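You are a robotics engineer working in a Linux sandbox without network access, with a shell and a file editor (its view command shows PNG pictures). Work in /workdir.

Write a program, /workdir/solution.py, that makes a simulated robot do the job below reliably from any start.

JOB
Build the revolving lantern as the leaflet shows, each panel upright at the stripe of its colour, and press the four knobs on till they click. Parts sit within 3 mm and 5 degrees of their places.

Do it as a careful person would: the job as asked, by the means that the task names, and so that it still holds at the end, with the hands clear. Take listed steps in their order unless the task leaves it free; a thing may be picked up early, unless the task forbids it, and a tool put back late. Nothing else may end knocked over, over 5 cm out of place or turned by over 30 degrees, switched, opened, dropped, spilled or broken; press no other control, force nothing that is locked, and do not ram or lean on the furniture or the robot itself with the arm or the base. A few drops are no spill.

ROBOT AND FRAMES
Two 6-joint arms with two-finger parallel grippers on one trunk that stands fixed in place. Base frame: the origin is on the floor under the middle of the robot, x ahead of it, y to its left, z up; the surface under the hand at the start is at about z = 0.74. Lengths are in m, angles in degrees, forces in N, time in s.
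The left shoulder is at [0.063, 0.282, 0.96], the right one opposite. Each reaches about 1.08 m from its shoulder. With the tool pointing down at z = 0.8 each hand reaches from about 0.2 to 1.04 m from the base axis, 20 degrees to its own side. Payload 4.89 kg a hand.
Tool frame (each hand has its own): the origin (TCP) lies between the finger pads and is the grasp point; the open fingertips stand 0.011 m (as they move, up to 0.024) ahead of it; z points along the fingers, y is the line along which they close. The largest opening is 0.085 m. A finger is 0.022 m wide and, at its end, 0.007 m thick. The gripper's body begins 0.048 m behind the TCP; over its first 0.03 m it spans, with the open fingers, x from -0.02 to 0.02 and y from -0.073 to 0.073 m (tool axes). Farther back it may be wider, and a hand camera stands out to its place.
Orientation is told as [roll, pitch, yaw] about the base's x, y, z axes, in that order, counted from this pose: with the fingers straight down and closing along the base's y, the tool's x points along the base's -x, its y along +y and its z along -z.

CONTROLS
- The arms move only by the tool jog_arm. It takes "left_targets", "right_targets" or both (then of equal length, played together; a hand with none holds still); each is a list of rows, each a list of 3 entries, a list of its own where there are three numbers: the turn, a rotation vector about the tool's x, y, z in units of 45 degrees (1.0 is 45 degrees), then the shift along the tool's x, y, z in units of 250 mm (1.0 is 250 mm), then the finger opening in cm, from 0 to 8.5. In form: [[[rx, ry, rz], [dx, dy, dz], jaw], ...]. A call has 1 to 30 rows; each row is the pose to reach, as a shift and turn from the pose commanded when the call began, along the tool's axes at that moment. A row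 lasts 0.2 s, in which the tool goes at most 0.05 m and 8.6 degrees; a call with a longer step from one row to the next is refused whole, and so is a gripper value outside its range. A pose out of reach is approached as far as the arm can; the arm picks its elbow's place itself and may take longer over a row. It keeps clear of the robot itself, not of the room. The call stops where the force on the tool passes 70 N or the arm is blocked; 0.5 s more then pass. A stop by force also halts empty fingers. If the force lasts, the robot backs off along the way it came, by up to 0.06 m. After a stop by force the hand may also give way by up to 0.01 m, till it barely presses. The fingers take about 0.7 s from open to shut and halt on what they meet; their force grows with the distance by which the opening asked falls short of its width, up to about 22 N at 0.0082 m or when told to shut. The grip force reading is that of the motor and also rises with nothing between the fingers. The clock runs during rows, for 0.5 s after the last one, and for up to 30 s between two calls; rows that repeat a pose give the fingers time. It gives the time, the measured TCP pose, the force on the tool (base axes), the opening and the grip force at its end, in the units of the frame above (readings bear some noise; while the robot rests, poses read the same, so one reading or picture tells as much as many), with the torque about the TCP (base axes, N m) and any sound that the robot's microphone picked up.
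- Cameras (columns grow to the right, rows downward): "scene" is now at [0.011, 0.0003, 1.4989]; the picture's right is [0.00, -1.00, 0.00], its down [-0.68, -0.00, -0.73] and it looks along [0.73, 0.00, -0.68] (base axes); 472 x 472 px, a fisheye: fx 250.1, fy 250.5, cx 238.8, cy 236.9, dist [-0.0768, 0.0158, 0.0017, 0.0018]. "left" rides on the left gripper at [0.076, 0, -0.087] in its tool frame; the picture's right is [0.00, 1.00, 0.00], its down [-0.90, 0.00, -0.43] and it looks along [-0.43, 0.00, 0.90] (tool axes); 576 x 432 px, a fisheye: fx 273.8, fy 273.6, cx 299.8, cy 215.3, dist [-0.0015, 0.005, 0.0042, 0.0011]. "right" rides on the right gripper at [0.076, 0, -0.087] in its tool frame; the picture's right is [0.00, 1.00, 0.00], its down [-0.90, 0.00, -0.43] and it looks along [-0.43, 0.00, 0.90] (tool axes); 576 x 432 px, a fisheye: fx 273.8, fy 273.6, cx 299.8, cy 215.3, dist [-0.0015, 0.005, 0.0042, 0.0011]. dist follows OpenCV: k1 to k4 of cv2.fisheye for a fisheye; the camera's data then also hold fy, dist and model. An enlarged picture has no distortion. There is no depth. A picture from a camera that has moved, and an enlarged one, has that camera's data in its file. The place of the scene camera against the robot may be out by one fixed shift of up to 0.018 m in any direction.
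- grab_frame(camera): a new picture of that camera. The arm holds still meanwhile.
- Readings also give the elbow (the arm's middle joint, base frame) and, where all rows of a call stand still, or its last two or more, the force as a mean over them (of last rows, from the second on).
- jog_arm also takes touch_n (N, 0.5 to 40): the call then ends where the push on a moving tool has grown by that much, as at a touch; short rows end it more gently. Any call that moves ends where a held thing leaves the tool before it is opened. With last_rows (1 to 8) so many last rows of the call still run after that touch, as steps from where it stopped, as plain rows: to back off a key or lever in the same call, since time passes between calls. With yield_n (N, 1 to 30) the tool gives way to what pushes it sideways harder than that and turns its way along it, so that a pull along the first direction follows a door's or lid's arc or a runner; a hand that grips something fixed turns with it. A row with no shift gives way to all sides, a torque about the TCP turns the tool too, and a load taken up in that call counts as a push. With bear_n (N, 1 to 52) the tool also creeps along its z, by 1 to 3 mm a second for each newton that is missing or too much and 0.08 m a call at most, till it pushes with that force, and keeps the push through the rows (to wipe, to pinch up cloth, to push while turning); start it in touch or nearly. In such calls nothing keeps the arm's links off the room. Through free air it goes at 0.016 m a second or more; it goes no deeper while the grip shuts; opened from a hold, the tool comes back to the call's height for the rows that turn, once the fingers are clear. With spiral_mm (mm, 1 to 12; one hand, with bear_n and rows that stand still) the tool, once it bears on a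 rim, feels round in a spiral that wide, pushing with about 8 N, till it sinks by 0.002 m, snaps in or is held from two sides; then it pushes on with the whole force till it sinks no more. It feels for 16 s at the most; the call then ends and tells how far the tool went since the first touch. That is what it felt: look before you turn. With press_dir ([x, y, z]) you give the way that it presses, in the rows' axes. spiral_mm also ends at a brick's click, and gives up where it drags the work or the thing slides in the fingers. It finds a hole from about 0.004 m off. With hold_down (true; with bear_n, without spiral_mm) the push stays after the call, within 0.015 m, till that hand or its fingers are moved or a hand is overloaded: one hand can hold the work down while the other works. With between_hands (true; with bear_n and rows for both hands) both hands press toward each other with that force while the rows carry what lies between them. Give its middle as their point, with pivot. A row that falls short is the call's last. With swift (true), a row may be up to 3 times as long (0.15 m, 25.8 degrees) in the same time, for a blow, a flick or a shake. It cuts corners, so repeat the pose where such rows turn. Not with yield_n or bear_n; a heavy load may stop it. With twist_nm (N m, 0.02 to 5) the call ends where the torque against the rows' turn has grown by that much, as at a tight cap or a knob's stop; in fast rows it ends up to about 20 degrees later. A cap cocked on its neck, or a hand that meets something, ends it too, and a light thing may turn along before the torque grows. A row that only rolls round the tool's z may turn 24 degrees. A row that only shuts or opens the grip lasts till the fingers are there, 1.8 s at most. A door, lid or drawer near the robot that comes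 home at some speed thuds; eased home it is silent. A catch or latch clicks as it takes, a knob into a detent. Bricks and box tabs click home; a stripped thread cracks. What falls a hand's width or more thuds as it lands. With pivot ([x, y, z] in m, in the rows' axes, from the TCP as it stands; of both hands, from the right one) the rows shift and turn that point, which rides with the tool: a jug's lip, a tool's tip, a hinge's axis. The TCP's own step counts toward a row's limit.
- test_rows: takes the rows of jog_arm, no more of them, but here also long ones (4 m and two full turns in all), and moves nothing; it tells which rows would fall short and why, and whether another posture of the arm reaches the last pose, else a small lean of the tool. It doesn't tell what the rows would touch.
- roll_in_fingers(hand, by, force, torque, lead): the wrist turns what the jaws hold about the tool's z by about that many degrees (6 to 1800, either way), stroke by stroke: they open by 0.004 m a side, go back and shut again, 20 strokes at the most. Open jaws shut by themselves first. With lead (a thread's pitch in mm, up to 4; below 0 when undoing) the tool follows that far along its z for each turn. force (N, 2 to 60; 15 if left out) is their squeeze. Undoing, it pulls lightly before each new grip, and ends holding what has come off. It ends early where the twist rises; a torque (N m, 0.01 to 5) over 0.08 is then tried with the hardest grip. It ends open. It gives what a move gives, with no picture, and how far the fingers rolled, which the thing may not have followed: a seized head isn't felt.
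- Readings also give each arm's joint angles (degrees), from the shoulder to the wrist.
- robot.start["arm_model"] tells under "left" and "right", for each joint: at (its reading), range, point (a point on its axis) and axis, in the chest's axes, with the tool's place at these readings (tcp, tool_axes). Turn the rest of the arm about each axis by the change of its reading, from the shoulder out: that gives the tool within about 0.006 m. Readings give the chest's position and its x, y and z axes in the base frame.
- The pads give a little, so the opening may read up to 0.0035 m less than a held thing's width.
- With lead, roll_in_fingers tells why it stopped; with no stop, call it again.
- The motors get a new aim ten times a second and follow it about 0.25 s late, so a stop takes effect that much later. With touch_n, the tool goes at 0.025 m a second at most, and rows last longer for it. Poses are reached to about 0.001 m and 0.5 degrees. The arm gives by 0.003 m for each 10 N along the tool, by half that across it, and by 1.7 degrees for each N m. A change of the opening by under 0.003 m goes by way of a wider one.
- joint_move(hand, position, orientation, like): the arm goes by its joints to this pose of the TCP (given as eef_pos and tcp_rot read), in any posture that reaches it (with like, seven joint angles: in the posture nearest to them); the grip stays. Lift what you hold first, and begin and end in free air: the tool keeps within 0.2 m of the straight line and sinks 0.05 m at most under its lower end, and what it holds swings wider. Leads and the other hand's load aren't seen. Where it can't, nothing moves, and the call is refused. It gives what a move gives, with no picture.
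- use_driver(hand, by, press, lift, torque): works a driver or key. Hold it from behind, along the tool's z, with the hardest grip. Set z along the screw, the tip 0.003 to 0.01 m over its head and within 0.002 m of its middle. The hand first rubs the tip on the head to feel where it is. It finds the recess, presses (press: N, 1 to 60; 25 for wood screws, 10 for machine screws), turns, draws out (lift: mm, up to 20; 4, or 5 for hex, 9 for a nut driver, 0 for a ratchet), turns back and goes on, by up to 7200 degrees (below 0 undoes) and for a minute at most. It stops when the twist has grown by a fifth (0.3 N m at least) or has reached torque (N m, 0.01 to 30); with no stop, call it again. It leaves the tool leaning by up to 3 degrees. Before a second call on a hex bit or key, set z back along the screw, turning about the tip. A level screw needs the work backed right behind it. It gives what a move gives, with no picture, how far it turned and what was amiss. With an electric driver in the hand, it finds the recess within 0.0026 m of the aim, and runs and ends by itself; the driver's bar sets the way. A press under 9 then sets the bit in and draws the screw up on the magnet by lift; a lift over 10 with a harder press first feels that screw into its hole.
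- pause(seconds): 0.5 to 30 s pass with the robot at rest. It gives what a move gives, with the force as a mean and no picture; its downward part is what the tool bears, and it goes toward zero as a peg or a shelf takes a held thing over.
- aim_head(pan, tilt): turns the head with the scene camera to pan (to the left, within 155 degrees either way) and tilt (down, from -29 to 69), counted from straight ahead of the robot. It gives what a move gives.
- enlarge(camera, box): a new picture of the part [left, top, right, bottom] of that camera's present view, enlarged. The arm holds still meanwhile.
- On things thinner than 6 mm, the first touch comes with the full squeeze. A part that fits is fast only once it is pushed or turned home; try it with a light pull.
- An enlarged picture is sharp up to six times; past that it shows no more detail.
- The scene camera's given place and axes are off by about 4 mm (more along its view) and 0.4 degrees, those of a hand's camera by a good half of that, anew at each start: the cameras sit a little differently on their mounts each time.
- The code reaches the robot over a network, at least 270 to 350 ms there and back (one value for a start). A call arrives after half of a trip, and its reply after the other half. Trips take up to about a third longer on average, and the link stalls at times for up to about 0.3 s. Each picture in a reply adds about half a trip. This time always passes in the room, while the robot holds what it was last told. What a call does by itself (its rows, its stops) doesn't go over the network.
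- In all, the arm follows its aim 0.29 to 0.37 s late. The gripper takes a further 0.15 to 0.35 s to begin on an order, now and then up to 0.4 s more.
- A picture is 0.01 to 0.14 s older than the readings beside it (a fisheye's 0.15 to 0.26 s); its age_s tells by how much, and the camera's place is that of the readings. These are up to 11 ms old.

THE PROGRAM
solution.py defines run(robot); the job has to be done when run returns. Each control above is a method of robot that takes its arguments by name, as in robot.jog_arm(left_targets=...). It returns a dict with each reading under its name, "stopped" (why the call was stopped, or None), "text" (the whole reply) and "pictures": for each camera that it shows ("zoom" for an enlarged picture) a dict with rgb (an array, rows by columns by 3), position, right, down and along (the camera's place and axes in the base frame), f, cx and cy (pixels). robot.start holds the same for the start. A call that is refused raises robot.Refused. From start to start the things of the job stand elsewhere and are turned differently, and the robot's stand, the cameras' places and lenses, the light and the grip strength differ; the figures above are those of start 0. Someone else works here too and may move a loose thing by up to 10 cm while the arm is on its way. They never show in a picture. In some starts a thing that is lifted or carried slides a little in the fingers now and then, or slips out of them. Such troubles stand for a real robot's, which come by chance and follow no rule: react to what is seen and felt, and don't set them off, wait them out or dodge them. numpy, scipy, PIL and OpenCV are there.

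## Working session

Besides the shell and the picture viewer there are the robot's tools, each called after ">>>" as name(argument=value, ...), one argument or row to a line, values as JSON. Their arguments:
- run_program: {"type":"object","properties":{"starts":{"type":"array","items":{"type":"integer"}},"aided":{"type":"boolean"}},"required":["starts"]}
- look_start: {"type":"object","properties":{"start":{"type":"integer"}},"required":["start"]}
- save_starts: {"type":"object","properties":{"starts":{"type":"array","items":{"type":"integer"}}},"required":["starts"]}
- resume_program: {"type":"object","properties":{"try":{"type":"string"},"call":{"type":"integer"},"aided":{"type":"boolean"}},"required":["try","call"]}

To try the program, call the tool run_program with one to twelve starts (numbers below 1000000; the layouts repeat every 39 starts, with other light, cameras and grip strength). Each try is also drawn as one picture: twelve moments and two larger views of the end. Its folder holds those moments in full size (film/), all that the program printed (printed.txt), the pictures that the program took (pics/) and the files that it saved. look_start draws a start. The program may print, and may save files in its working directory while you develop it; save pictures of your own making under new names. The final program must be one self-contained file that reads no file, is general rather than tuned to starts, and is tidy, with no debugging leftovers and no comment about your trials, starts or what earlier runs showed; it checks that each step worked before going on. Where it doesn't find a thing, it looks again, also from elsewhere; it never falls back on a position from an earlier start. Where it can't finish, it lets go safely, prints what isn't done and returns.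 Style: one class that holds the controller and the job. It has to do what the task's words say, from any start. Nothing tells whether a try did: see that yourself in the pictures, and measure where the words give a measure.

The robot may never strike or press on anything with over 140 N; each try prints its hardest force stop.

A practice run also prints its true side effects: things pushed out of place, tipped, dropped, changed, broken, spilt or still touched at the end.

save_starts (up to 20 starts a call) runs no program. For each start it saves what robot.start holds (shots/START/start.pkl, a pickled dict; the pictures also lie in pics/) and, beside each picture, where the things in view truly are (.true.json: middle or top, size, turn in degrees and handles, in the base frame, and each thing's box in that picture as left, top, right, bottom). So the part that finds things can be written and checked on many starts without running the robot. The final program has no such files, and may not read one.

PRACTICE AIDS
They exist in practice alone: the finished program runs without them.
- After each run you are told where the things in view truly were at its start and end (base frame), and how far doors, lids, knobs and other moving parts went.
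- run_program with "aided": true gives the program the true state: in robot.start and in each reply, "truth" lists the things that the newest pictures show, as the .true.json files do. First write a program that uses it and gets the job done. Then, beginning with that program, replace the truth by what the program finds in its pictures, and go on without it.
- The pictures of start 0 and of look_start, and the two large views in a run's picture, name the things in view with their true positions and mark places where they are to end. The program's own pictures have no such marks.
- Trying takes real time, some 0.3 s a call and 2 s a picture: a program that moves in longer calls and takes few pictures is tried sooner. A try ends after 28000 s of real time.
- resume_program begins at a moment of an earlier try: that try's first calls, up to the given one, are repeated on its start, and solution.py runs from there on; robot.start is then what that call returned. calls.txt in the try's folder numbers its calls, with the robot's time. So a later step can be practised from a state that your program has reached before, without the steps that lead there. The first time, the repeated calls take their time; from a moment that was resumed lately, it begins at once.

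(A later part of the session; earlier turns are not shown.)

View /workdir/v1.png

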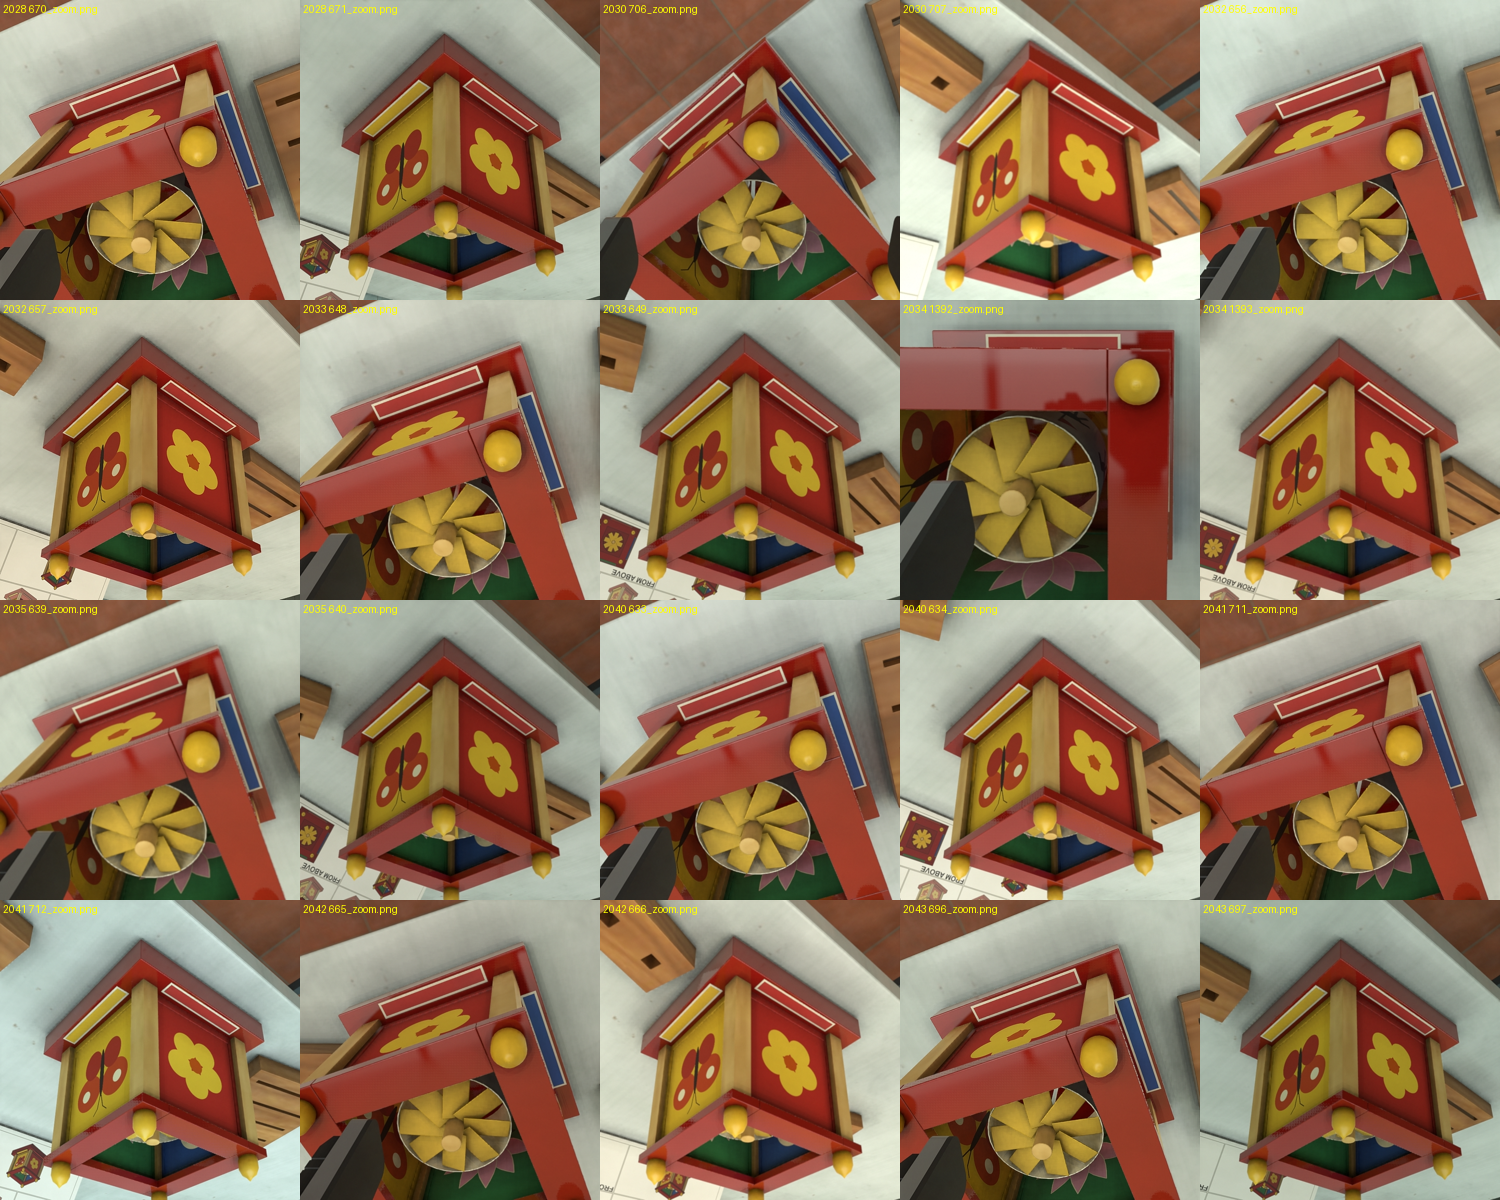

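View /workdir/v2.png

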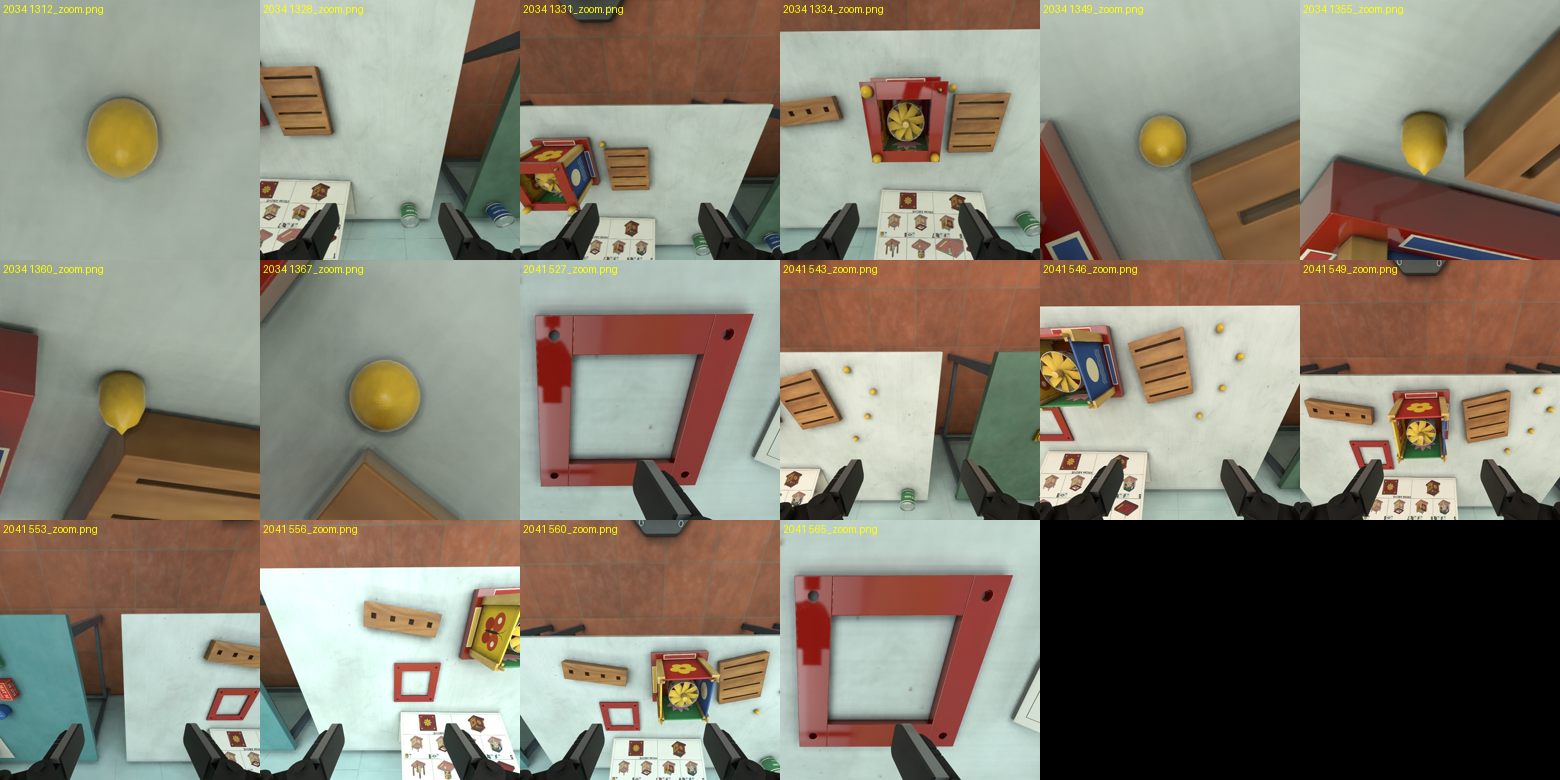

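```bash
cd /workdir && cmp solution.py runs/051_start2028/solution.py && echo "same as tested"; sed -n 1,32p solution.py; grep -nE "\bopen\(|pickle|truth|imwrite|\.save\(|TODO|debug|trial|RESUME|time\.sleep" solution.py; grep -c "^class " solution.py; grep -n "#" solution.py | grep -v "# ---" | head -30; python -m pyflakes solution.py 2>&1 | head
```

```text
same as tested
"""Builds the revolving lantern with a two-armed robot.

The hand cameras are first calibrated on the lantern's floor. Then each part is found by its
colour, measured by fitting its edges, picked up, measured again in the hand, put in by touch and
checked in its place. Lengths are in metres and angles in degrees; the tables of shapes are in
millimetres. A pose is a 4 x 4 matrix.
"""
from contextlib import suppress
from itertools import permutations, product
from types import SimpleNamespace as Record

import cv2
import numpy as np
from scipy.optimize import least_squares
from scipy.sparse.csgraph import dijkstra
from scipy.spatial.distance import cdist
from scipy.spatial.transform import Rotation

MM = 0.001
Z = np.array([0.0, 0.0, 1.0])
HANDS = ("left", "right")
OTHER = {"left": "right", "right": "left"}
SIDE = {"left": 1, "right": -1}


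# ---------------------------------------------------------------------------------------- poses

def pose_at(position=(0, 0, 0), yaw=0.0, pitch=0.0, roll=0.0):
    pose = np.eye(4)
    pose[:3, :3] = Rotation.from_euler("xyz", [roll, pitch, yaw], degrees=True).as_matrix()
    pose[:3, 3] = position
    return pose
627:    trials = np.array(list(product(*ticks))) / speed
629:        moves = pivot @ nudge(trials) @ inverse(pivot) @ pose
637:        score = score * np.exp(-0.015 * ((trials / (spread + 1e-9)) ** 2).sum(1))
640:            if all(abs((trials[k] - trials[j]) * speed).max() > 1.5 * step for j in chosen):
648:        trials = (trials[chosen, None] + np.array(list(product(*ticks))) / speed).reshape(-1, 6)
1
105:# A solid is a box, or a cylinder along its z, given by its pose and its half sizes.
243:# An edge point is a row: place, direction, the normals of its two faces, and its sort.
322:# Each shape stands on its z = 0. Probes are places (x, y, z) with the colour that shows there.
420:# A shot is an undistorted picture with its camera's pose, and the solids that may hide things.
773:# Where the tool stands (x, y) for wide shots of the table, in a first round and in later ones.
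776:# The tool's bearing, lean and spin, how far right and down the floor is in the picture, the range.
832:# A panel that leans close to another is pinched by its very edge.
834:# A part that lies on its side is set upright, or else first taken out and laid another way.
840:# The floor is drawn by its spindle and the rack by a panel; open fingers shove them back.
887:# How far a thing's pose is in doubt (mm along and degrees about its axes) where it stands, when
888:# it is looked at again, and in the hand (the tool's axes).
897:ROUND = np.array([1, 1, 1, 1, 0, 1])  # a knob does not show how it leans between the fingers
902:# Sideways tries, in millimetres, for a part that lands on the rim of its place.
python3.13: No module named pyflakes
```

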